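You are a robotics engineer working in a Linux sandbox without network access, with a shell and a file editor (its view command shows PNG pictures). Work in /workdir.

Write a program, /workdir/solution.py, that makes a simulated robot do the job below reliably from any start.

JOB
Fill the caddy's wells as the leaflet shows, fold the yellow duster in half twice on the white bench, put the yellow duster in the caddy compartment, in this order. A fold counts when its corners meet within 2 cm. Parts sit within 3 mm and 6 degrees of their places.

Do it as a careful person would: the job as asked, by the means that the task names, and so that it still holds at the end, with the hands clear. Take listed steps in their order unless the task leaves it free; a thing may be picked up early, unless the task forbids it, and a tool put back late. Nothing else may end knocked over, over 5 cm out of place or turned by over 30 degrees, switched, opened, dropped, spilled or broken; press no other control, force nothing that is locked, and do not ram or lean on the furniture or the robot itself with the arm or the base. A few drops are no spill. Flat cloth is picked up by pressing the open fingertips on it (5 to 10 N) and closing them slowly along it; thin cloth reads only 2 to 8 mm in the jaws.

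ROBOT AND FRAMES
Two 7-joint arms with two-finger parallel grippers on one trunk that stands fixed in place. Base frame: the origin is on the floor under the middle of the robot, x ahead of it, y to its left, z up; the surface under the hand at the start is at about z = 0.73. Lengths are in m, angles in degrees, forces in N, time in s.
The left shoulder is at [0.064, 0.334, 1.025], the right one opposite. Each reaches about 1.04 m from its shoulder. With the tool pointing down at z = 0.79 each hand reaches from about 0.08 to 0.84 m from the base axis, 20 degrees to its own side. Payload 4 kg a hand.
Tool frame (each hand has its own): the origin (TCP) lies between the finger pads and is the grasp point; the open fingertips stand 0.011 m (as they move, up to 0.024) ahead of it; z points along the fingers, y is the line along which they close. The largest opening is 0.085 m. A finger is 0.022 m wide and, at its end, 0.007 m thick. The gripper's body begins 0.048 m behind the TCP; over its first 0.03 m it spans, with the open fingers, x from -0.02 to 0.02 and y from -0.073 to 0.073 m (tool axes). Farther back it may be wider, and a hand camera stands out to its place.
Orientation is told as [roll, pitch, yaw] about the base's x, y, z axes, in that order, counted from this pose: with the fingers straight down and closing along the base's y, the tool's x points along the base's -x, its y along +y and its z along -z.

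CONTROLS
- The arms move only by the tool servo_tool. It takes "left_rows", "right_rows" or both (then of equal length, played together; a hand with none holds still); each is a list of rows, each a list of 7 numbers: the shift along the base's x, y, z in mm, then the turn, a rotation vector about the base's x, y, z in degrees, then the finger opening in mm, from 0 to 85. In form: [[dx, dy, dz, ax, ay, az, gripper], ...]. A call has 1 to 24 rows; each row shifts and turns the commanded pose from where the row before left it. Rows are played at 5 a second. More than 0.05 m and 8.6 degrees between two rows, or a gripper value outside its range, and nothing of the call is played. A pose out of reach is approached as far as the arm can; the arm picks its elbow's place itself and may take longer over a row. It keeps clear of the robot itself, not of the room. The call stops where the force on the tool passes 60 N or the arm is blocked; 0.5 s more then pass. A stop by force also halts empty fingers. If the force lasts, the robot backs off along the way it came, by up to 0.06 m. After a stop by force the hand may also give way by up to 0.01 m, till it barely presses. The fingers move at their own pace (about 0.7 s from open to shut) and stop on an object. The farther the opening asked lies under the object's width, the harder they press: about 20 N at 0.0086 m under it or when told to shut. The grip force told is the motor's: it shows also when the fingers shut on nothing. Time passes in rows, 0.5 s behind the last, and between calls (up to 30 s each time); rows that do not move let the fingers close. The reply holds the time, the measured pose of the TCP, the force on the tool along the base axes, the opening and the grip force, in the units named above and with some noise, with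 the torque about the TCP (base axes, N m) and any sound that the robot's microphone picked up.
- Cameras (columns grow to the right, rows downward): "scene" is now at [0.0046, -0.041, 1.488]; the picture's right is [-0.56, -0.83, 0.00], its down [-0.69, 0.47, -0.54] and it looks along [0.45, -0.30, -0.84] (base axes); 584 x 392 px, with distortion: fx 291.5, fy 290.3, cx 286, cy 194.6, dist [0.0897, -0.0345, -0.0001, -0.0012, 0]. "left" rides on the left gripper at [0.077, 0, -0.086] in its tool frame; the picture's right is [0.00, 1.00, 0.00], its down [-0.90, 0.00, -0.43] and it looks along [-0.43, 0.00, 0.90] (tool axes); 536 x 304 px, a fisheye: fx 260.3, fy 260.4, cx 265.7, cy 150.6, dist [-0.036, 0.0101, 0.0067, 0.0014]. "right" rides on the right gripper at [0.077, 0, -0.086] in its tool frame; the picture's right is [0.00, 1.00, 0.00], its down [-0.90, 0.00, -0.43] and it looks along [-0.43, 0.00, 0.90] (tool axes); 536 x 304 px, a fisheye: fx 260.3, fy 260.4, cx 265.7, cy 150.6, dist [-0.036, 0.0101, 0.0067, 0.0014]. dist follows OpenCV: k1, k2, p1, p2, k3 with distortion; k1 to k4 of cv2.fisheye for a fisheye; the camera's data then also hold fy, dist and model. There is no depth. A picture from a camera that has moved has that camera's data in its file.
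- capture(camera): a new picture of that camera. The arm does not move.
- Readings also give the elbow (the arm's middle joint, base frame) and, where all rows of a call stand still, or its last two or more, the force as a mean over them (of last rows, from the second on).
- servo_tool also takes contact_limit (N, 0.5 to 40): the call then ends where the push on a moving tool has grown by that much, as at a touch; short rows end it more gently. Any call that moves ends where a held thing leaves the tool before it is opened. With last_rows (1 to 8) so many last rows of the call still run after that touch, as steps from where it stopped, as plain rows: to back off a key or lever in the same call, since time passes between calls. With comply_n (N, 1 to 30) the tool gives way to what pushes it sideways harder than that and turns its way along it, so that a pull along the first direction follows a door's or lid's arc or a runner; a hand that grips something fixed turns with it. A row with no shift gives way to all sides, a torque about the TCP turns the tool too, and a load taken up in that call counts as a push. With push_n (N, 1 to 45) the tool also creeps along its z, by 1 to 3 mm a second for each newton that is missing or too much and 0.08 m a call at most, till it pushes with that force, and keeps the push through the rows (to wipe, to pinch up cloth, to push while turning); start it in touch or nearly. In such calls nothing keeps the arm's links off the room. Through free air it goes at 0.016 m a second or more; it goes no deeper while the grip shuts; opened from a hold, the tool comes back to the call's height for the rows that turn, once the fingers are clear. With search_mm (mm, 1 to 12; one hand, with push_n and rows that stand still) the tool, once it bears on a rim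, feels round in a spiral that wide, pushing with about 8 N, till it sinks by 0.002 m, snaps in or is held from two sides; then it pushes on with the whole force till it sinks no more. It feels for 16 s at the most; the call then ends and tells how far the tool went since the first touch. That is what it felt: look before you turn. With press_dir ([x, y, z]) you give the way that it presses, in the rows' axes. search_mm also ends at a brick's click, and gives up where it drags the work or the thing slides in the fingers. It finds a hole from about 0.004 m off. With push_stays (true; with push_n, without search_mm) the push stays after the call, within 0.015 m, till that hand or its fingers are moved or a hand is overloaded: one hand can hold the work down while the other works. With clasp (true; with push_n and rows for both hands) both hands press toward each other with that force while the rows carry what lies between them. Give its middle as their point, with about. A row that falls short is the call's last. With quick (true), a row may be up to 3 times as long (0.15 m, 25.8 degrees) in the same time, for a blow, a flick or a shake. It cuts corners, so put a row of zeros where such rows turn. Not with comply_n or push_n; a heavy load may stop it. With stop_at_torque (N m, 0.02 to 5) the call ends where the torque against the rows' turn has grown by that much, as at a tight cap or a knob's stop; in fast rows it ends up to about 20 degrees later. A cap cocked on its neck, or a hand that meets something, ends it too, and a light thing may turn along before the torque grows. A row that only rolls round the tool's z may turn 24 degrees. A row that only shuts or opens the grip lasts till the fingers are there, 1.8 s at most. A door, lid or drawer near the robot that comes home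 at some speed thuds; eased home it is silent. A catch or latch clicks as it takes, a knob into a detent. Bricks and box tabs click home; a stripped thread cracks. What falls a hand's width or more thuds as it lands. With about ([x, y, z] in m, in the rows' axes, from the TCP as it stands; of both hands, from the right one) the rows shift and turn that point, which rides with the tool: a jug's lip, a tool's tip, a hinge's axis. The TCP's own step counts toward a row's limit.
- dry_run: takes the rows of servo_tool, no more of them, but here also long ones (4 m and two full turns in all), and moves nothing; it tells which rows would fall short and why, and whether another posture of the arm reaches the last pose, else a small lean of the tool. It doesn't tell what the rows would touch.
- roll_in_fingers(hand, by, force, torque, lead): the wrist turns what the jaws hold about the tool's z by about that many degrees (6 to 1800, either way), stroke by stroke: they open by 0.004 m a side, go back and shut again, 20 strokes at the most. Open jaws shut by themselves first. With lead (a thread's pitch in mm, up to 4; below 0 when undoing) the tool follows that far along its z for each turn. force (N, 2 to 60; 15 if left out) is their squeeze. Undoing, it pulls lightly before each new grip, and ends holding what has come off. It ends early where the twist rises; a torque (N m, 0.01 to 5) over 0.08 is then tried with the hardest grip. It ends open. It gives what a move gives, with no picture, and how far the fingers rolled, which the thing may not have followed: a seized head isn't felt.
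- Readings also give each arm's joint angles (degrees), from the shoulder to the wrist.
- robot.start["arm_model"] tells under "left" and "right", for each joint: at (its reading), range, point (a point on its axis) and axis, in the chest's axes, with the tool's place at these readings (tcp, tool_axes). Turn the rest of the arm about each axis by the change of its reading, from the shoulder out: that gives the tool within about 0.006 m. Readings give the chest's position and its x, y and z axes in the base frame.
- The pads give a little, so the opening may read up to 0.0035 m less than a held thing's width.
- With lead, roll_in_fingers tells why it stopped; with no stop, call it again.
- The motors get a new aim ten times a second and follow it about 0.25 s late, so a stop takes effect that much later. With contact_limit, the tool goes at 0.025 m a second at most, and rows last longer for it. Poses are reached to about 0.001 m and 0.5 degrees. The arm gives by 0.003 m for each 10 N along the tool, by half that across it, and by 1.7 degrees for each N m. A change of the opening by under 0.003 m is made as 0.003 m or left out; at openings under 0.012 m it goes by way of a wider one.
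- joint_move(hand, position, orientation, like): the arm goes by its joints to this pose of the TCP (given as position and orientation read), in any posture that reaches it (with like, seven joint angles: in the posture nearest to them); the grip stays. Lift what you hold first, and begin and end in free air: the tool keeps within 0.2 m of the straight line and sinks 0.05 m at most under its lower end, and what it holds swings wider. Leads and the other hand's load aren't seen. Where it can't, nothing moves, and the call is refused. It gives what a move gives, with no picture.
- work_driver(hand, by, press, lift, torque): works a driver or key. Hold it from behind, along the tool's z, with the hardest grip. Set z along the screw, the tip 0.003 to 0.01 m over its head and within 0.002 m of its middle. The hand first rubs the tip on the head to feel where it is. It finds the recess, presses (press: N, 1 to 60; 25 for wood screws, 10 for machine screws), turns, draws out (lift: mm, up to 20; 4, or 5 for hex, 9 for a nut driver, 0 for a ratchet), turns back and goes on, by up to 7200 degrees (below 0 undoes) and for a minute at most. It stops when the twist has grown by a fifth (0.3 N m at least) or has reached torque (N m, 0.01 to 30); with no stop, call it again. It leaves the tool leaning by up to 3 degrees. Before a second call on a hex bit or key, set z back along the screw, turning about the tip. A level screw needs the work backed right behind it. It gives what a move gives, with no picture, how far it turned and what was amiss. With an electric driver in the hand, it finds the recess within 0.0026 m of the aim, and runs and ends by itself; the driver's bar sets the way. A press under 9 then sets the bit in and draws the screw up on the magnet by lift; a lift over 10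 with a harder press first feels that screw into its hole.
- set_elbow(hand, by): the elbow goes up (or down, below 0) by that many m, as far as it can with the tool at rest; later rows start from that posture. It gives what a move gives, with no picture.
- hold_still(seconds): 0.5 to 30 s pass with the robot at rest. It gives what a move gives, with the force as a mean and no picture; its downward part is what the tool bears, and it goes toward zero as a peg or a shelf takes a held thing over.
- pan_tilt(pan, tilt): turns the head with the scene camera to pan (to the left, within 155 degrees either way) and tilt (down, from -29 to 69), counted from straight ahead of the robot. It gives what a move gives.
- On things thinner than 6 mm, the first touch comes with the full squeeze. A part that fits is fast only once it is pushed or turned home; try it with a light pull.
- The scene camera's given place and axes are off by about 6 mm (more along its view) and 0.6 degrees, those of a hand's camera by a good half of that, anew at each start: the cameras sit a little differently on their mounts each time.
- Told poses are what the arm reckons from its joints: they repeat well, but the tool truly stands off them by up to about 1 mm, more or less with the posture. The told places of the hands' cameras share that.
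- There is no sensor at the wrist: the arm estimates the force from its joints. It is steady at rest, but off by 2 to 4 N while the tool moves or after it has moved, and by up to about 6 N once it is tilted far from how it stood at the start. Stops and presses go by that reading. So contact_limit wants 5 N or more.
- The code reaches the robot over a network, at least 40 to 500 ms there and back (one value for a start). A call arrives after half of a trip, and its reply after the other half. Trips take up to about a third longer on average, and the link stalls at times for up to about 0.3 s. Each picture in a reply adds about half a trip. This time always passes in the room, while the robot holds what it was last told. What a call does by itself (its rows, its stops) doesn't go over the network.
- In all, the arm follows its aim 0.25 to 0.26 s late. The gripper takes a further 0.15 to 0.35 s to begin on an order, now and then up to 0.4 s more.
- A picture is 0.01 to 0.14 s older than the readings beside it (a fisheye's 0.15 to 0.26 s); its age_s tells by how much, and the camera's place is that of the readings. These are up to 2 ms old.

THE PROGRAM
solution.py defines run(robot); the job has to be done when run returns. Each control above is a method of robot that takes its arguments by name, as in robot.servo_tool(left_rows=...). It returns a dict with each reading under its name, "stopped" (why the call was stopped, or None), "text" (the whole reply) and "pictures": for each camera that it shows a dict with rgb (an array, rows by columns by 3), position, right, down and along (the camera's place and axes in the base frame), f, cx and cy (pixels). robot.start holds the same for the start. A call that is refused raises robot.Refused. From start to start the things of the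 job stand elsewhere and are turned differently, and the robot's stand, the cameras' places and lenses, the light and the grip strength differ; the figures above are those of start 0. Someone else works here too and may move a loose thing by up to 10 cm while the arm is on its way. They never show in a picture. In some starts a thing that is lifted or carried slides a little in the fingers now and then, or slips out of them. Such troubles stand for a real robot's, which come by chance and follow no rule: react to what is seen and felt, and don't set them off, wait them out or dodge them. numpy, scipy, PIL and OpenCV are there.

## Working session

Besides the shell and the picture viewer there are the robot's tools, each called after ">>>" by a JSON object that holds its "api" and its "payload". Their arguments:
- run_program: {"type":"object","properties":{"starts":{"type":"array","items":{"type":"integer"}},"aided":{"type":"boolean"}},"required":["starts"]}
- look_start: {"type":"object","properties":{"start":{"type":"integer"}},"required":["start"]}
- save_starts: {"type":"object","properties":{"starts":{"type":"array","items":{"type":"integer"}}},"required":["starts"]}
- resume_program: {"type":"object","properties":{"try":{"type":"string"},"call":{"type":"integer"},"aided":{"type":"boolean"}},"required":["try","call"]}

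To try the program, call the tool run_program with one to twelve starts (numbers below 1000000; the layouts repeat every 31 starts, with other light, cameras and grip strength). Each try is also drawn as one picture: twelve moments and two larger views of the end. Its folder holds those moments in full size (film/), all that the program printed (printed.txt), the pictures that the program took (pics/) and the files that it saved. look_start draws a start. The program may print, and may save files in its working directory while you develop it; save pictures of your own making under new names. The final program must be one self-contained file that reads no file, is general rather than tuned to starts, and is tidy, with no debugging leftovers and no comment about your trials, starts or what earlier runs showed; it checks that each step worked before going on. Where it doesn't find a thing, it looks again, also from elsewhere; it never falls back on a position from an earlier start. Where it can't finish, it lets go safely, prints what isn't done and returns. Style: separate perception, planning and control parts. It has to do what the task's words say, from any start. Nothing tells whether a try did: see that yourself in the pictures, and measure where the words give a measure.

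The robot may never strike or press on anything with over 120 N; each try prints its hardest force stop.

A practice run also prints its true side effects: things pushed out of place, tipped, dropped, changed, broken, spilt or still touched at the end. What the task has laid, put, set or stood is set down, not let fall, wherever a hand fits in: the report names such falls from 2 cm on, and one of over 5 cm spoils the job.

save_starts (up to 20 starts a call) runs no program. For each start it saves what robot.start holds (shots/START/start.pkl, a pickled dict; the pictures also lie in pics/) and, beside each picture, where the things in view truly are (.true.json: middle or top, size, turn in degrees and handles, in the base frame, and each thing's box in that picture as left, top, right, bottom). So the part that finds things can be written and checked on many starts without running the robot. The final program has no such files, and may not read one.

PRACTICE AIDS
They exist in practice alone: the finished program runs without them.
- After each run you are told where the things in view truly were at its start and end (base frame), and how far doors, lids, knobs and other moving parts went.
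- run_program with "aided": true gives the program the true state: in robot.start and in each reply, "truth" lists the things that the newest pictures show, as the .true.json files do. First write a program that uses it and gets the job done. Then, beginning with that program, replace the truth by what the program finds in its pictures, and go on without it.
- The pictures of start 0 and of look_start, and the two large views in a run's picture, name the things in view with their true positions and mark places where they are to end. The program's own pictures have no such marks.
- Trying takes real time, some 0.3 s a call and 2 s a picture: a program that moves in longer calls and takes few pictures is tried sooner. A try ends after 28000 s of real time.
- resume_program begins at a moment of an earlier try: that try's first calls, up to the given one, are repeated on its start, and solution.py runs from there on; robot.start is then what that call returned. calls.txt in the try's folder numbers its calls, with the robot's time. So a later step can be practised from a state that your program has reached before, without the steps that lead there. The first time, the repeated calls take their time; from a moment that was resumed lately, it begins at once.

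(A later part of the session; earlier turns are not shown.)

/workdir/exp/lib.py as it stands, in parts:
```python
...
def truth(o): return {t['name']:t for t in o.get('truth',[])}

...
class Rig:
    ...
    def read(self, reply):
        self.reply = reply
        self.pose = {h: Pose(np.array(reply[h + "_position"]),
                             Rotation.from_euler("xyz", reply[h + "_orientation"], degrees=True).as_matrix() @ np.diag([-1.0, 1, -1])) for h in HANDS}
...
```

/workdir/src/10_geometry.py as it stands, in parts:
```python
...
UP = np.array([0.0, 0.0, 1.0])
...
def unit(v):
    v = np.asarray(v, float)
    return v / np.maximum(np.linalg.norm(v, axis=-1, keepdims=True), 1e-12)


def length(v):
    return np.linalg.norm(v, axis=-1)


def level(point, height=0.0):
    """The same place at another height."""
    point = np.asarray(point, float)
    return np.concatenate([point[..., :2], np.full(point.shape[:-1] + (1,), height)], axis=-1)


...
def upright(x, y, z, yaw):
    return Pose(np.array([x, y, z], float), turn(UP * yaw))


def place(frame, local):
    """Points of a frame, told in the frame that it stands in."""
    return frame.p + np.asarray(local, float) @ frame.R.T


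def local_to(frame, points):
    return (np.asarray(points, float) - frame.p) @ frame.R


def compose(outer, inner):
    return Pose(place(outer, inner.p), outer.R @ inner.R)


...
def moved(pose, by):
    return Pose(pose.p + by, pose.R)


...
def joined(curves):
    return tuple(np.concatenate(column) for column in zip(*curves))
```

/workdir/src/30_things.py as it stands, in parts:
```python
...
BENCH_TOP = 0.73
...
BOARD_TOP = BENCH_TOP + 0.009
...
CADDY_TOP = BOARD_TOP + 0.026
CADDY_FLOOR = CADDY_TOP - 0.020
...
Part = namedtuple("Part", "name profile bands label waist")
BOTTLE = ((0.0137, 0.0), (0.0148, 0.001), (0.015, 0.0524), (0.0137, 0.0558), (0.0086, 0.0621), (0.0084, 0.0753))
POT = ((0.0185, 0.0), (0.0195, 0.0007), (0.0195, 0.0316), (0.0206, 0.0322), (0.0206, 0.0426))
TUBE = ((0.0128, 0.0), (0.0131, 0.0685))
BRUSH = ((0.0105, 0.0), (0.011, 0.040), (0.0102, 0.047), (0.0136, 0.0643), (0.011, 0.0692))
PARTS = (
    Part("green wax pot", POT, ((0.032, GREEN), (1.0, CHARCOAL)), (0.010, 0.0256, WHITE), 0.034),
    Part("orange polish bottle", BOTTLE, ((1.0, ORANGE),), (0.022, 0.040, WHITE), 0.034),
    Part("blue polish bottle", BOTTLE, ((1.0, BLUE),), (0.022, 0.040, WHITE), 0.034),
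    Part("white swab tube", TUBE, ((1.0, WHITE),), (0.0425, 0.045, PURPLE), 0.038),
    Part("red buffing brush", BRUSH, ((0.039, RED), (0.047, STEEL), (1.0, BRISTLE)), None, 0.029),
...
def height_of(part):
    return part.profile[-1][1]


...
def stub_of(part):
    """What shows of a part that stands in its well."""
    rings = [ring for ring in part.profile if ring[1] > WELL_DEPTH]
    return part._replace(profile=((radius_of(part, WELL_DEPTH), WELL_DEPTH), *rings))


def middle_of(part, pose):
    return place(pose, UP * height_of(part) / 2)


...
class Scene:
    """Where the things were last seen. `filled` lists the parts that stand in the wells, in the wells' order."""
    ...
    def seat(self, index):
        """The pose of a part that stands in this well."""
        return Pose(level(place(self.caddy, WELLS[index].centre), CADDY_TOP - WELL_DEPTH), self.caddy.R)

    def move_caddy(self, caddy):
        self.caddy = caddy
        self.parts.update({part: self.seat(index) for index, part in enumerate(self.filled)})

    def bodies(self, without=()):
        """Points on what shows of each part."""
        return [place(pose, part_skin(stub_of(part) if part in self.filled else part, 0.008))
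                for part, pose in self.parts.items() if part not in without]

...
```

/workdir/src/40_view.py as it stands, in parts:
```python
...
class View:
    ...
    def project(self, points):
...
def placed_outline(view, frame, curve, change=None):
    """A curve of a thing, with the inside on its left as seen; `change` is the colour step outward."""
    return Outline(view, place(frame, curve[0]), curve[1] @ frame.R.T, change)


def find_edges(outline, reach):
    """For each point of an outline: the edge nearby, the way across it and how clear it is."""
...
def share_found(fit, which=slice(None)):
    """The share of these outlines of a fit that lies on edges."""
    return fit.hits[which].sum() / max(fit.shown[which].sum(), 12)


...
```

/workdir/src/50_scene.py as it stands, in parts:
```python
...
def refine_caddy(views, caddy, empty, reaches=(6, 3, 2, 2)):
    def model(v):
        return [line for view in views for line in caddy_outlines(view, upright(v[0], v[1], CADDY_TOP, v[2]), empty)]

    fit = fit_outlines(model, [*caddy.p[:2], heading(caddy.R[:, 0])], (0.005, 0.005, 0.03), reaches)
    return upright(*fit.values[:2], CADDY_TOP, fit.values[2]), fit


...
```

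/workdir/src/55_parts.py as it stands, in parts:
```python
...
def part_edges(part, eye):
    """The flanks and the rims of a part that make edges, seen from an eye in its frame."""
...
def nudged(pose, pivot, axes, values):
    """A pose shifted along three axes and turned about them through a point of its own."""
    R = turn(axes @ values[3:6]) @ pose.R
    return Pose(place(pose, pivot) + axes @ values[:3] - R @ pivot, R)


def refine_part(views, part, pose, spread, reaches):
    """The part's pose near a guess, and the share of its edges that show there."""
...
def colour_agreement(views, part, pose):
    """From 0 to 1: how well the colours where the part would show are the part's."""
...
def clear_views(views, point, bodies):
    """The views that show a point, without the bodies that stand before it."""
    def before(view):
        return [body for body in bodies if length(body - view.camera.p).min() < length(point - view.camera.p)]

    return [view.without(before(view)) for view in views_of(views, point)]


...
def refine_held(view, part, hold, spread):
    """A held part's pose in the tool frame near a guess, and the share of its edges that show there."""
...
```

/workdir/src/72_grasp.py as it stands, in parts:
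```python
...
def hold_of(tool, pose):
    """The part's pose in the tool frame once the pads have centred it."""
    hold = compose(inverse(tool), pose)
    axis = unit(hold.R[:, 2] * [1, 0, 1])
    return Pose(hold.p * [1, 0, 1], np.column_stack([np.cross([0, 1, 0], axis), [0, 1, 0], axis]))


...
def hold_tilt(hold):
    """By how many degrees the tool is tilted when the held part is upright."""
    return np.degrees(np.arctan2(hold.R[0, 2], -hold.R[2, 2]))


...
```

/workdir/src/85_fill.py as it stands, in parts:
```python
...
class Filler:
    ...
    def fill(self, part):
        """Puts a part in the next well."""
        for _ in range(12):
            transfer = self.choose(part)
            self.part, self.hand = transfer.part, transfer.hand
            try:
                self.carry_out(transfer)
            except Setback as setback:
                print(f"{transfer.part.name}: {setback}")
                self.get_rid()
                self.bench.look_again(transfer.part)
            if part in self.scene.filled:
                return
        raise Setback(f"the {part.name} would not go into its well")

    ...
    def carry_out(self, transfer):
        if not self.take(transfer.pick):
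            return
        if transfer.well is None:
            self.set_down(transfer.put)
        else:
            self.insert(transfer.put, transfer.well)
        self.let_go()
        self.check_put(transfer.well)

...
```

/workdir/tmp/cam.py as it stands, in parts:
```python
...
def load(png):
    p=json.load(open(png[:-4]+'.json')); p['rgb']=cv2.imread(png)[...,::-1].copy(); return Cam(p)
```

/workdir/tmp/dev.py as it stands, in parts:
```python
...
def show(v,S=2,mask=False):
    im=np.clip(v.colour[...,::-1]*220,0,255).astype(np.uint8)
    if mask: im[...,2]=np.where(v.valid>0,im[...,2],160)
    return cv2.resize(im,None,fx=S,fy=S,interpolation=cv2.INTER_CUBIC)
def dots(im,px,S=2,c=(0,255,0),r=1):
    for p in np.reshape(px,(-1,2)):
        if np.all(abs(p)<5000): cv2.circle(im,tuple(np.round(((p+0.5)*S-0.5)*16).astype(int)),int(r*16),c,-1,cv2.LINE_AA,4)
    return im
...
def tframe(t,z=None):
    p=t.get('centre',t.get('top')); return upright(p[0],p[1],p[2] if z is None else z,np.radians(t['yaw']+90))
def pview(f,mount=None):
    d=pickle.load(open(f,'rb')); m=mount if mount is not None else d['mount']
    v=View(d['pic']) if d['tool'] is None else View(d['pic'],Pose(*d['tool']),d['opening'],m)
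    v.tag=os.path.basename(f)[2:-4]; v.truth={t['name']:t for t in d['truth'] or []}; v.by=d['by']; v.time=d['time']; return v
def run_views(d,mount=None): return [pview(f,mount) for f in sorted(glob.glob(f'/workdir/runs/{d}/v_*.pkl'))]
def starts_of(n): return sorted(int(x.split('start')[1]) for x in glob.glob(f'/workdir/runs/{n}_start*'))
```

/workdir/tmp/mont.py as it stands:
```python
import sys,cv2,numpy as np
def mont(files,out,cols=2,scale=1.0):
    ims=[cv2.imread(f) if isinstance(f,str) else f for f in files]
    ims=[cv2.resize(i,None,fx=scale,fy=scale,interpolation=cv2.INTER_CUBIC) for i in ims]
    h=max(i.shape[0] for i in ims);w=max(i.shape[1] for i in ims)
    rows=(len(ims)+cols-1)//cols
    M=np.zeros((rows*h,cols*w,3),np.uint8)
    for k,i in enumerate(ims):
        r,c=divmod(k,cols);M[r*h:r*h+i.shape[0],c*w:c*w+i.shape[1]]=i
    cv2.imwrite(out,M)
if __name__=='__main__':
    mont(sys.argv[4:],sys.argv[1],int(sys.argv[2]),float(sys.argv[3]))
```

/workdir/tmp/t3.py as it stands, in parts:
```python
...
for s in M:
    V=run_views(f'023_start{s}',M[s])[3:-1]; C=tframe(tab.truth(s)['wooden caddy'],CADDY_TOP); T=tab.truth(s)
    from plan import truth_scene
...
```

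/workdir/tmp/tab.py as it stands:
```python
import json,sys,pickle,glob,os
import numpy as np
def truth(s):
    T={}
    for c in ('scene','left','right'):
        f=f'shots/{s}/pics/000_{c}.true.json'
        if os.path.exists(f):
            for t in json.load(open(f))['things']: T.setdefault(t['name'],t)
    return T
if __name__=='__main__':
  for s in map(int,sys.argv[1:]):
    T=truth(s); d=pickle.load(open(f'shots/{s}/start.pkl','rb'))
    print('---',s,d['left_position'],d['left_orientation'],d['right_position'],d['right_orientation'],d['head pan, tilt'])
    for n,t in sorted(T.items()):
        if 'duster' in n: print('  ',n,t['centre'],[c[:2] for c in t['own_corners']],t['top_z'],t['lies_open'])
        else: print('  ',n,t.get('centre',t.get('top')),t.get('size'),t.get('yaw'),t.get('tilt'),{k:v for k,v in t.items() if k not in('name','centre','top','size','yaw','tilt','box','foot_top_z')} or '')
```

View /workdir/tmp/a.png

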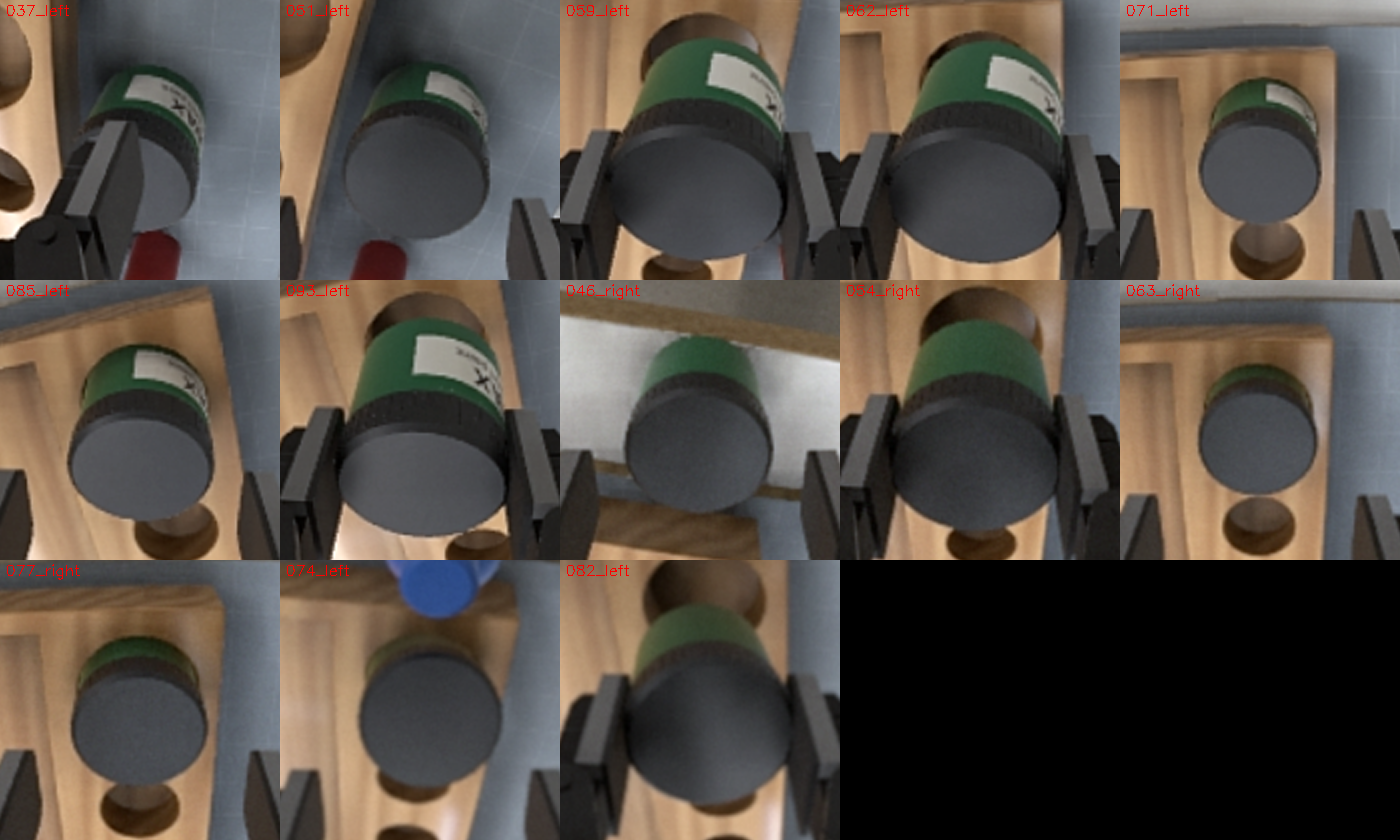

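```bash
cd /workdir && cat >> tmp/dev.py <<'E'
def crop(v,p,r=45,S=4,pts=None,tag=None):
    c=v.project(np.array(p)[None])[0]; im=show(v,S)
    for k,q in enumerate(pts or []):
        if len(q): dots(im,v.project(q),S,[(0,255,0),(0,0,255),(255,0,0),(0,255,255)][k%4],0.8)
    x,y=((c+0.5)*S).astype(int); B=r*S+2000; im=cv2.copyMakeBorder(im,B,B,B,B,0); im=im[y+B-r*S:y+B+r*S,x+B-r*S:x+B+r*S].copy(); cv2.putText(im,tag or v.tag,(5,15),0,0.5,(0,0,255),1); return im
def sheet(ims,n=5,f='/workdir/tmp/a.png'):
    cv2.imwrite(f,np.vstack([np.hstack(ims[i:i+n]+[0*ims[0]]*(n-len(ims[i:i+n]))) for i in range(0,len(ims),n)]))
E
cat > tmp/t.py <<'E'
from dev import *
ims=[]; P=PARTS[0]
for s,tags in ((4,('051_left',)),(0,('046_right','054_right','063_right')),(2,('117_left',)),(16,('045_left',))):
    for v in run_views(f'026_start{s}'):
        if v.tag in tags:
            t=v.truth[P.name]; g=upright(*t['centre'][:2],t['centre'][2]-height_of(P)/2,0)
            pose,sh=refine_part([v],P,g,(0.002,0.002,0.0002,0.001,0.001,1e-4),(5,3,2))
            print(s,v.tag,sh,colour_agreement([v],P,pose),(pose.p-g.p)*1000)
            ims.append(crop(v,t['centre'],58,4,[place(pose,c[0]) for c in part_edges(P,local_to(pose,v.camera.p))]))
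sheet(ims,3)
E
python3 tmp/t.py | cut -c1-200
```

```text
4 051_left 0.6864406779661016 0.6773617410744267 [ 1.2781 -0.2901 -0.0171]
0 046_right 0.8050847457627118 0.6612054845054768 [-0.2025  0.8079 -0.0291]
0 054_right 0.6144578313253012 0.58199830130869 [-0.8328  0.1126 -0.0154]
0 063_right 0.5172413793103449 0.513994499289519 [-0.9657  0.6424 -0.0007]
2 117_left 0.7228915662650602 0.6687745763779972 [ 0.9923  0.1629 -0.0514]
16 045_left 0.4418604651162791 0.5853710017008252 [-0.994   0.5433 -0.0188]
```

View /workdir/tmp/a.png

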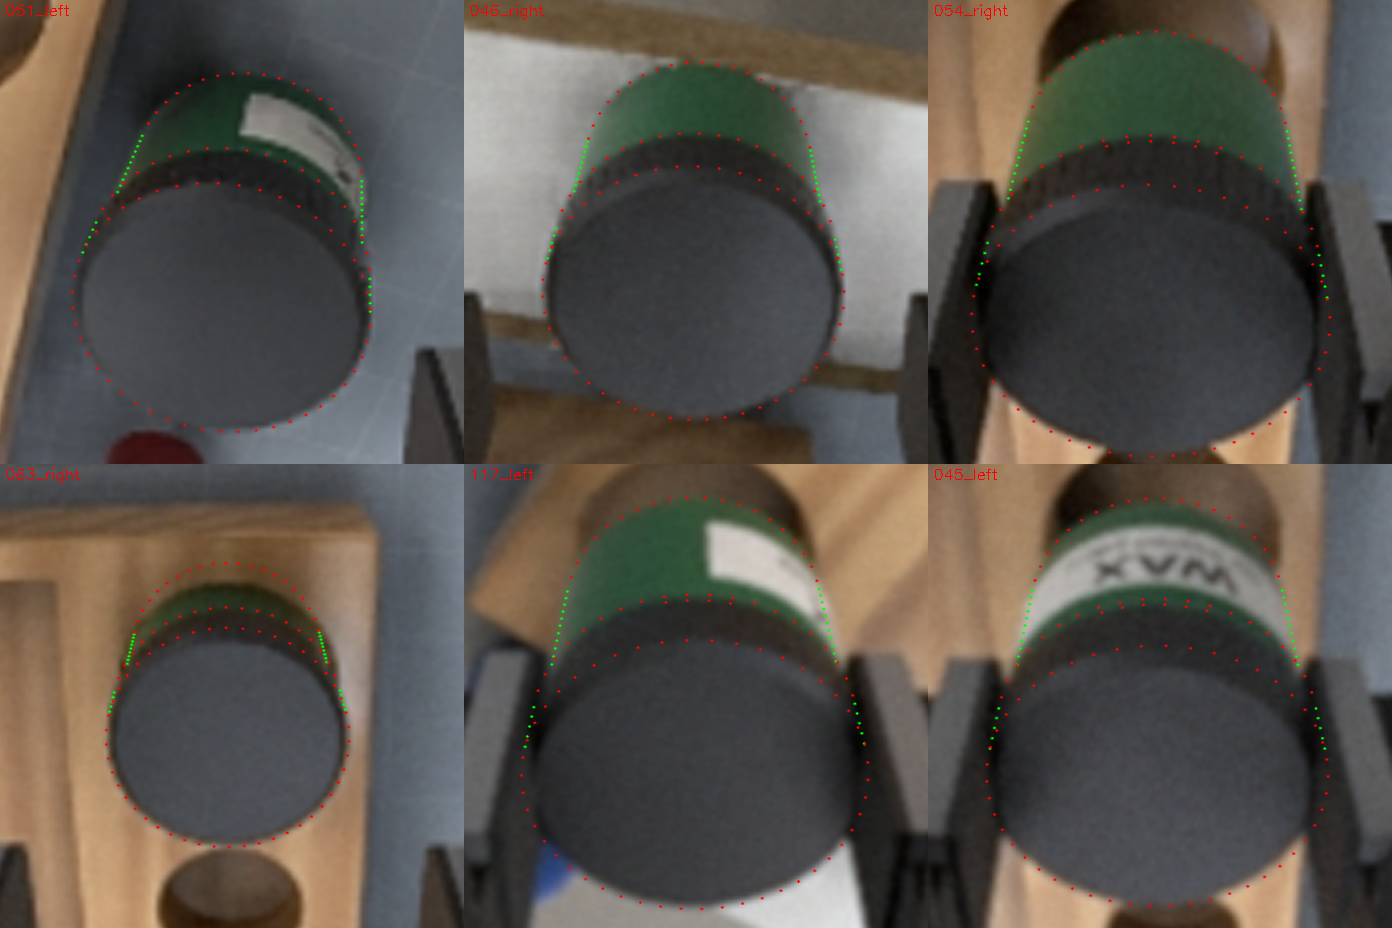

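```bash
cd /workdir && cat > tmp/prof.py <<'E'
from dev import *
import pickle
R={s:run_views(f'026_start{s}') for s in starts_of('026')}
def items(P):
    out=[]
    for s,V in R.items():
        last=None
        for v in V:
            if v.tool is None or P.name not in v.truth: continue
            t=v.truth[P.name]; c=np.array(t['centre'])
            if t.get('tilt',0)>1: continue
            if ('take' in v.by or 'carry_to' in v.by) and length(level(c-v.tool.p))<0.02:
                if 'take' in v.by: z=min((BENCH_TOP,BOARD_TOP,CADDY_FLOOR),key=lambda g:abs(g-t['foot_top_z'][0])); sz=0.0003
                else: z=t['foot_top_z'][0]+0.0003; sz=0.0006
                if abs(z-t['foot_top_z'][0])<0.002: out.append((v,upright(c[0],c[1],z,0),sz))
    return out
def fit(P,make,p0,sp):
    I=items(P); p0=np.array(p0); n=len(p0); p=p0.copy(); poses=[g for v,g,sz in I]
    for it in range(5):
        Q=P._replace(profile=make(p)); poses=[refine_part([v],Q,upright(*q.p[:2],g.p[2],0),(0.002,0.002,sz,1e-4,1e-4,1e-4),(4,3,2))[0] for (v,g,sz),q in zip(I,poses)]
        rows=[];rhs=[];shares=[]
        for k,((v,g,sz),pose) in enumerate(zip(I,poses)):
            eye=local_to(pose,v.camera.p); cur=part_edges(Q,eye); pts,tan=joined(cur)
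            e,out,cl,sh=find_edges(placed_outline(v,pose,(pts,tan)),2)
            prof=np.array(make(p)); 
            def moved_pts(pp):
                pr=np.array(make(pp)); z=np.interp(pts[:,2],prof[:,1],pr[:,1]); r=np.interp(pts[:,2],prof[:,1],pr[:,0]); return unit(level(pts))*r[:,None]+UP*z[:,None]
            f=lambda pp,d=np.zeros(3): np.sum((v.project(place(pose,moved_pts(pp))+d)-e)*out,1)
            m=f(p); J=np.zeros((len(m),n+3*len(I)))
            for j in range(n): J[:,j]=(f(p+np.eye(n)[j]*1e-5)-m)/1e-5
            for j in range(3): J[:,n+3*k+j]=(f(p,np.eye(3)[j]*1e-5)-m)/1e-5
            w=np.sqrt(cl/(1+(m/0.7)**2)**2); rows.append(J*w[:,None]); rhs.append(-m*w); shares.append(np.sum((abs(m)<0.8)&(cl>0.1))/sh.sum())
            z=np.zeros((1,J.shape[1])); z[0,n+3*k+2]=1/sz*0.7; rows.append(z); rhs.append([(g.p[2]-pose.p[2])/sz*0.7])
        z=np.zeros((n,J.shape[1])); z[:,:n]=np.diag(1/np.array(sp)); rows.append(z); rhs.append((p0-p)/sp)
        p=p+np.linalg.lstsq(np.vstack(rows),np.concatenate(rhs),rcond=None)[0][:n]
    print(P.name,len(I),np.round(make(p),4).tolist(),'share',np.round(np.percentile(shares,[0,25,50,75]),2))
fit(PARTS[0],lambda p:((p[0],0),(p[1],0.001),(p[1],p[2]-0.0003),(p[3],p[2]),(p[3],p[4]),(p[5],p[6])),[0.0185,0.0196,0.0325,0.0206,0.0418,0.0188,0.0436],[0.001]*7)
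fit(PARTS[1],lambda p:((p[0],0),(p[1],0.001),(p[2],p[3]),(p[4],p[5]),(p[6],p[7]),(p[8],p[9])),[0.0137,0.0148,0.015,0.0524,0.0137,0.0558,0.0086,0.0621,0.0084,0.0753],[0.0007]*10)
fit(PARTS[3],lambda p:((p[0],0),(p[1],p[2])),[0.0128,0.0131,0.0685],[0.0007]*3)
fit(PARTS[4],lambda p:((p[0],0),(p[1],0.040),(p[2],0.047),(p[3],p[4]),(p[5],p[6])),[0.0105,0.011,0.0102,0.0136,0.0643,0.011,0.0692],[0.001]*7)
v=R[0][5]
for P in PARTS: print(P.name,[ (V[0].truth.get(P.name) or {}).get('size') for V in R.values()][:3])
E
python3 tmp/prof.py | cut -c1-260
```

```text
green wax pot 15 [[0.0185, 0.0], [0.02, 0.001], [0.02, 0.0314], [0.0207, 0.0317], [0.0207, 0.0416], [0.0191, 0.0436]] share [0.62 0.64 0.74 0.77]
orange polish bottle 14 [[0.0137, 0.0], [0.0151, 0.001], [0.0151, 0.0528], [0.0138, 0.0556], [0.0085, 0.0622], [0.0086, 0.075]] share [0.33 0.75 0.81 0.85]
white swab tube 17 [[0.013, 0.0], [0.0134, 0.0676]] share [0.69 0.76 0.79 0.85]
red buffing brush 13 [[0.0106, 0.0], [0.011, 0.04], [0.0103, 0.047], [0.0137, 0.0647], [0.0111, 0.0694]] share [0.62 0.77 0.79 0.83]
green wax pot [[0.041, 0.041, 0.044], [0.041, 0.041, 0.044], [0.041, 0.041, 0.044]]
orange polish bottle [[0.03, 0.03, 0.076], [0.03, 0.03, 0.076], [0.03, 0.03, 0.076]]
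blue polish bottle [[0.03, 0.03, 0.076], [0.03, 0.03, 0.076], [0.03, 0.03, 0.076]]
white swab tube [[0.027, 0.027, 0.069], [0.027, 0.027, 0.069], [0.027, 0.027, 0.069]]
red buffing brush [[0.026, 0.026, 0.072], [0.026, 0.026, 0.072], [0.026, 0.026, 0.072]]
```

```bash
cd /workdir && python3 - <<'P'
def sub(f,a,b,n=1):
    s=open(f).read(); assert a in s,(f,a[:60]); open(f,'w').write(s.replace(a,b) if n==0 else s.replace(a,b,n))
f='/workdir/src/30_things.py'
sub(f,"POT = ((0.0185, 0.0), (0.0195, 0.0007), (0.0195, 0.0316), (0.0206, 0.0322), (0.0206, 0.0426))","POT = ((0.0185, 0.0), (0.02, 0.001), (0.02, 0.0314), (0.0207, 0.0317), (0.0207, 0.0416), (0.0191, 0.0436))")
sub(f,"TUBE = ((0.0128, 0.0), (0.0131, 0.0685))","TUBE = ((0.013, 0.0), (0.0133, 0.068))")
sub(f,"(0.0148, 0.001), (0.015, 0.0524)","(0.015, 0.001), (0.015, 0.0526)")
P
cat > tmp/held.py <<'E'
from dev import *
import time,collections
rng=np.random.default_rng(0); res=[]
for s in starts_of('026'):
    for v in run_views(f'026_start{s}'):
        if 'carry_to' not in v.by or v.tool is None: continue
        P=min((p for p in PARTS if p.name in v.truth),key=lambda p:length(np.array(v.truth[p.name]['centre'])-v.tool.p)); t=v.truth[P.name]
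        if t['tilt']>1: continue
        c=np.array(t['centre']); H={'g':.0436,'o':.0756,'b':.0756,'w':.069,'r':.072}[P.name[0]]
        true=hold_of(v.tool,upright(*c[:2],c[2]-H/2,0))
        for dz,dt in((0,0),(4,0),(9,0),(0,6*rng.choice([-1,1])),(3,14*rng.choice([-1,1]))):
            prior=nudged(true,UP*height_of(P)*0.6,np.eye(3),np.array([rng.normal()*0.001,0,-dz/1000+rng.normal()*3e-4,0,np.radians(dt),0]))
            firm,share=refine_held(v,P,prior,(0.003, 0.001, 0.0004, 0.005, 0.005, 0.002))
            starts=[nudged(prior, UP * height_of(P) / 2, np.eye(3), np.array([0, 0, slide, 0, lean, 0])) for slide in (0.0, 0.007, 0.014) for lean in (0.0, 0.2, -0.2)]
            slid,ss=max((refine_held(v,P,st,(0.004, 0.001, 0.004, 0.008, 0.08, 0.002)) for st in starts),key=lambda f:f[1])
            e=lambda h:[(h.p-true.p)[0]*1000,(h.p-true.p)[2]*1000,hold_tilt(h)-hold_tilt(true)]
            res.append((P.name[0],dz,abs(dt),share,ss,*e(firm),*e(slid),s,v.tag))
pickle.dump(res,open('tmp/held.pkl','wb'))
for key in sorted({r[:3] for r in res}):
    a=np.array([r[3:11] for r in res if r[:3]==key]); print(key,len(a),'firm %.2f gain min/med/max %.2f %.2f %.2f'%(a[:,0].mean(),*np.percentile(a[:,1]-a[:,0],[0,50,100])),'slid err rms',np.sqrt((a[:,5:]**2).mean(0)).round(1),'max',abs(a[:,5:]).max(0).round(1))
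E
time python3 tmp/held.py | cut -c1-200
```

```text
('b', 0, 0) 15 firm 0.76 gain min/med/max -0.15 0.01 0.16 slid err rms [0.7 2.1 2.1] max [1.4 5.4 4.6]
('b', 0, np.int64(6)) 15 firm 0.42 gain min/med/max 0.24 0.37 0.50 slid err rms [0.7 0.5 0.8] max [1.4 1.  1.2]
('b', 3, np.int64(14)) 15 firm 0.34 gain min/med/max 0.21 0.36 0.67 slid err rms [1.1 2.1 1.9] max [3.  5.2 4.4]
('b', 4, 0) 15 firm 0.56 gain min/med/max 0.12 0.22 0.42 slid err rms [0.6 0.5 0.8] max [1.4 1.  1.2]
('b', 9, 0) 15 firm 0.24 gain min/med/max 0.33 0.53 0.62 slid err rms [1.1 1.8 1.6] max [2.  3.8 4. ]
('g', 0, 0) 7 firm 0.75 gain min/med/max -0.06 0.01 0.06 slid err rms [1.1 2.8 6.9] max [ 2.6  7.2 18.2]
('g', 0, np.int64(6)) 7 firm 0.35 gain min/med/max 0.21 0.44 0.49 slid err rms [0.9 2.8 6.6] max [ 1.8  7.3 17.4]
('g', 3, np.int64(14)) 7 firm 0.34 gain min/med/max 0.12 0.36 0.55 slid err rms [3.3 2.9 8.9] max [ 6.9  7.2 17.4]
('g', 4, 0) 7 firm 0.41 gain min/med/max 0.25 0.31 0.62 slid err rms [1.  2.8 6.7] max [ 2.2  7.2 17.8]
('g', 9, 0) 7 firm 0.31 gain min/med/max 0.26 0.44 0.65 slid err rms [1.1 2.8 6.9] max [ 2.5  7.3 18.1]
('o', 0, 0) 8 firm 0.75 gain min/med/max -0.01 0.04 0.19 slid err rms [0.6 1.4 1.8] max [1.  3.5 3.5]
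('o', 0, np.int64(6)) 8 firm 0.44 gain min/med/max 0.29 0.39 0.50 slid err rms [0.6 0.6 1.2] max [1.  1.  2.4]
('o', 3, np.int64(14)) 8 firm 0.30 gain min/med/max 0.40 0.52 0.64 slid err rms [0.6 1.4 2.1] max [1.  3.8 5.3]
('o', 4, 0) 8 firm 0.52 gain min/med/max 0.24 0.31 0.37 slid err rms [0.6 0.5 0.9] max [1.  1.  1.4]
('o', 9, 0) 8 firm 0.22 gain min/med/max 0.51 0.56 0.75 slid err rms [0.6 1.5 2.3] max [1.  3.8 5.3]
('r', 0, 0) 7 firm 0.82 gain min/med/max 0.00 0.01 0.10 slid err rms [0.5 0.3 0.5] max [0.8 0.6 1. ]
('r', 0, np.int64(6)) 7 firm 0.39 gain min/med/max 0.29 0.44 0.59 slid err rms [0.6 0.3 0.5] max [0.9 0.5 1. ]
('r', 3, np.int64(14)) 7 firm 0.28 gain min/med/max 0.51 0.58 0.67 slid err rms [0.5 0.3 0.5] max [0.8 0.6 1. ]
('r', 4, 0) 7 firm 0.57 gain min/med/max 0.24 0.26 0.33 slid err rms [0.5 0.4 0.5] max [0.8 0.7 1. ]
('r', 9, 0) 7 firm 0.32 gain min/med/max 0.37 0.58 0.60 slid err rms [0.5 0.3 0.5] max [0.9 0.5 1. ]
('w', 0, 0) 10 firm 0.78 gain min/med/max 0.02 0.18 0.21 slid err rms [1.5 1.7 2.1] max [2.2 3.  3.5]
('w', 0, np.int64(6)) 10 firm 0.47 gain min/med/max 0.07 0.59 0.69 slid err rms [1.1 1.1 1.6] max [1.7 1.7 2.8]
('w', 3, np.int64(14)) 10 firm 0.37 gain min/med/max 0.33 0.58 0.80 slid err rms [1.5 1.7 1.7] max [2.5 3.4 3.4]
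('w', 4, 0) 10 firm 0.69 gain min/med/max 0.08 0.24 0.41 slid err rms [1.5 1.6 2.1] max [2.2 3.  3.5]
('w', 9, 0) 10 firm 0.48 gain min/med/max 0.32 0.45 0.55 slid err rms [1.5 1.6 1.9] max [2.2 3.  3.4]
real	0m42.653s
user	0m42.678s
sys	0m0.164s
```

```bash
cd /workdir && cat > tmp/t.py <<'E'
from dev import *
res=pickle.load(open('tmp/held.pkl','rb')); ims=[]
sel=[r for r in res if r[1]==0 and r[2]==0 and (abs(r[10])>3 or abs(r[9])>2)]
for r in sel[:8]:
    print(r[0],np.round(r[3:11],2),r[11:])
    v=pview(f'runs/026_start{r[11]}/v_{r[12]}.pkl'); P=next(p for p in PARTS if p.name[0]==r[0]); t=v.truth[P.name]
    c=np.array(t['centre']); H={'g':.0436,'o':.0756,'b':.0756,'w':.069,'r':.072}[P.name[0]]
    true=hold_of(v.tool,upright(*c[:2],c[2]-H/2,0))
    firm,share=refine_held(v,P,true,(0.003, 0.001, 0.0004, 0.005, 0.005, 0.002))
    starts=[nudged(true, UP * height_of(P) / 2, np.eye(3), np.array([0, 0, slide, 0, lean, 0])) for slide in (0.0, 0.007, 0.014) for lean in (0.0, 0.2, -0.2)]
    slid,ss=max((refine_held(v,P,st,(0.004, 0.001, 0.004, 0.008, 0.08, 0.002)) for st in starts),key=lambda f:f[1])
    pts=[]
    for h in(firm,slid):
        q=compose(v.tool,h); pts.append(place(q,joined(part_edges(P,local_to(q,v.camera.p)))[0]))
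    ims.append(crop(v,c,85,2,pts))
sheet(ims,4)
E
python3 tmp/t.py | cut -c1-200
```

```text
o [ 0.56  0.75 -0.41 -0.68  0.51  0.34  3.46 -3.5 ] (6, '119_left')
g [ 0.65  0.67 -0.51  0.41  0.02 -2.56 -7.24 18.18] (16, '045_left')
b [ 0.79  0.63  0.63  0.49  0.12 -0.95  5.41 -4.61] (16, '106_left')
b [ 0.78  0.64  0.79 -0.05  0.19 -0.86  4.87 -4.48] (16, '113_left')
w [ 0.75  0.8  -0.94  0.26 -0.02  2.23 -3.02 -2.79] (16, '195_left')
w [ 0.83  0.88 -0.84 -0.11  0.   -1.73  1.51  3.01] (16, '226_left')
w [ 0.88  0.89  0.13 -0.61  0.03 -1.2   1.23  3.52] (16, '231_left')
b [ 0.75  0.67 -0.15 -0.1   0.12 -1.25  3.4  -4.03] (27, '100_right')
```

View /workdir/tmp/a.png

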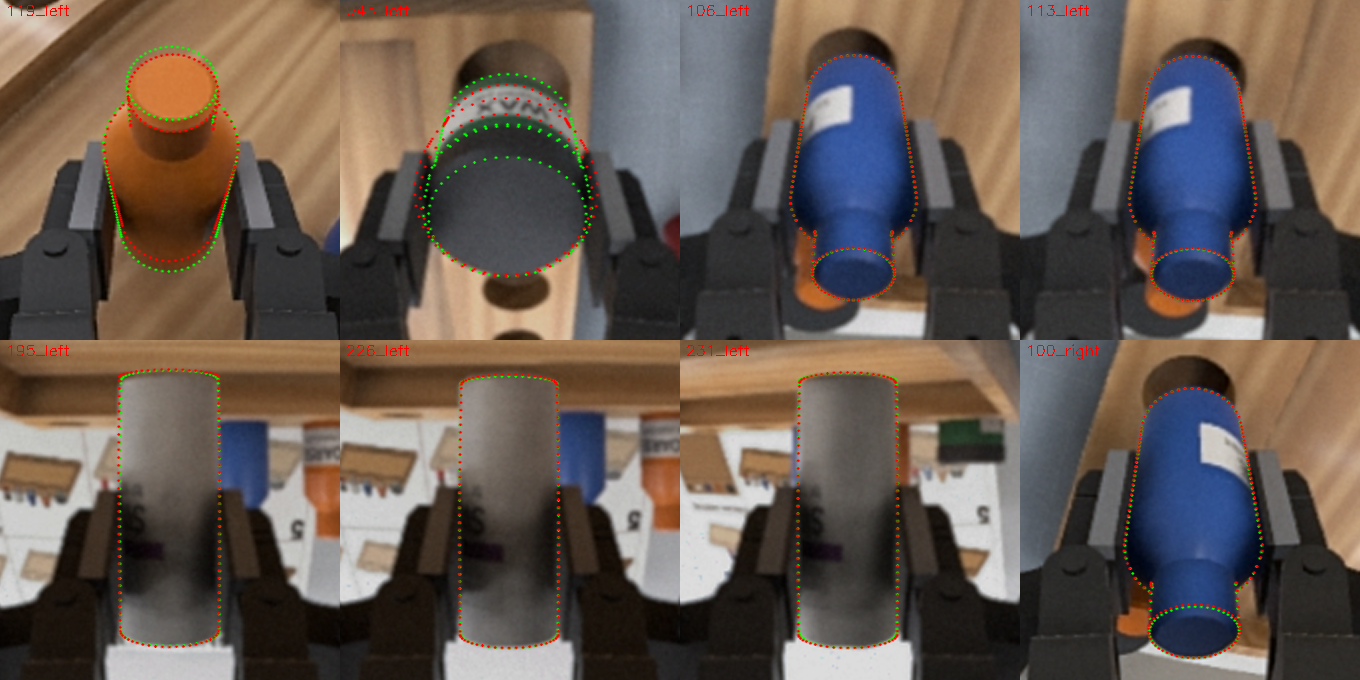

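```bash
cd /workdir && cat > tmp/t.py <<'E'
from dev import *
out={}
for s in starts_of('026'):
    for v in run_views(f'026_start{s}'):
        if v.by[2]!='carry_out' or 'check_put' not in v.by or v.tool is None: continue
        P=min((p for p in PARTS if p.name in v.truth),key=lambda p:length(np.array(v.truth[p.name]['centre'])-v.tool.p)); t=v.truth[P.name]; k=PARTS.index(P)
        C,fit=refine_caddy([v],tframe(v.truth['wooden caddy'],CADDY_TOP),range(k+1,5)); sc=Scene(None,C,None)
        if length(level(sc.seat(k).p-t['centre']))>0.01: continue
        sc.filled=list(PARTS[:k]); sc.move_caddy(C); w=clear_views([v],middle_of(P,sc.seat(k)),sc.bodies())
        r=[]
        for dz in(0,-0.004):
            pose,sh=refine_part(w,stub_of(P),moved(sc.seat(k),UP*dz),(0.0005,0.0005,0.0005,0.01,0.01,1e-4),(3,2,2)); r+=[sh,colour_agreement(w,stub_of(P),pose)]
        pose,sh=refine_part(w,stub_of(P),sc.seat(k),(0.0004,0.0004,0.004,0.02,0.02,1e-4),(7,4,3,2)); r+=[sh,(pose.p[2]-sc.seat(k).p[2])*1000]
        out.setdefault(P.name[0],[]).append('%d:t%d z%.0f c%.2f|%.2f %.2f|%.2f|%.2f %.1f'%(s,t['tilt'],(t['foot_top_z'][0]-.747)*1000,share_found(fit),r[0],r[1],r[2],r[4],r[5]))
for k,x in out.items(): print(k,*x,sep='\n   ')
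E
python3 tmp/t.py | cut -c1-200 | paste - - - | column -t -s$'\t'
```

```text
bash: column: command not found
```

```bash
cd /workdir && python3 tmp/t.py | cut -c1-200 | paste - - - 
```

```text
g	   0:t0 z0 c0.98|0.61 0.47|0.33|0.61 1.2	   2:t0 z0 c0.98|0.61 0.65|0.44|0.61 -0.4
   3:t0 z0 c0.91|0.61 0.75|0.42|0.66 0.7	   4:t12 z1 c0.94|0.26 0.67|0.42|0.31 4.2	   4:t0 z0 c0.95|0.66 0.38|0.41|0.65 1.0
   6:t0 z0 c0.96|0.55 0.64|0.37|0.60 1.6	   14:t0 z0 c0.97|0.61 0.58|0.34|0.61 1.2	   16:t0 z0 c0.97|0.57 0.55|0.41|0.59 0.4
   27:t0 z0 c0.95|0.63 0.43|0.33|0.64 0.9	o	   2:t0 z0 c0.93|0.67 0.84|0.49|0.65 0.1
   3:t0 z0 c0.98|0.78 0.62|0.54|0.81 1.7	   4:t0 z0 c0.97|0.79 0.87|0.56|0.79 -0.4	   6:t0 z0 c0.90|0.80 0.82|0.56|0.80 -0.3
   14:t0 z0 c0.97|0.76 0.80|0.54|0.65 -0.5	   16:t0 z0 c0.96|0.71 0.75|0.50|0.73 -0.1	   27:t0 z0 c0.96|0.74 0.68|0.57|0.74 0.4
b	   2:t0 z0 c0.90|0.62 0.93|0.53|0.64 0.5	   3:t0 z0 c0.97|0.73 0.94|0.55|0.71 0.4
   4:t0 z0 c0.84|0.72 0.93|0.67|0.84 -1.1	   6:t0 z0 c0.97|0.70 0.93|0.47|0.80 1.0	   14:t0 z0 c0.98|0.79 0.95|0.57|0.88 0.6
   16:t0 z0 c0.98|0.76 0.96|0.58|0.78 0.6	   27:t0 z0 c0.98|0.76 0.95|0.62|0.76 0.3	w
   2:t0 z0 c0.75|0.87 0.65|0.72|0.89 -0.4	   3:t0 z0 c0.95|0.83 0.58|0.62|0.79 0.7	   4:t0 z0 c0.89|0.93 0.70|0.83|0.94 -0.3
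   6:t0 z0 c0.93|0.90 0.60|0.84|0.89 -0.6	   14:t0 z0 c0.90|0.89 0.65|0.53|0.89 -0.5	   16:t0 z0 c0.87|0.87 0.76|0.41|0.87 -0.4
   27:t0 z0 c0.87|0.87 0.67|0.74|0.90 -0.3	r	   2:t0 z0 c0.76|0.66 0.53|0.45|0.73 -1.4
   3:t0 z0 c0.91|0.66 0.48|0.38|0.71 -0.5	   4:t0 z0 c0.90|0.66 0.54|0.60|0.76 -1.8	   6:t0 z0 c0.96|0.57 0.33|0.53|0.68 -1.8
   14:t0 z0 c0.90|0.55 0.51|0.49|0.64 -1.8	   16:t0 z0 c0.86|0.50 0.56|0.44|0.57 -2.0	   27:t0 z0 c0.94|0.70 0.50|0.58|0.80 -1.6
```

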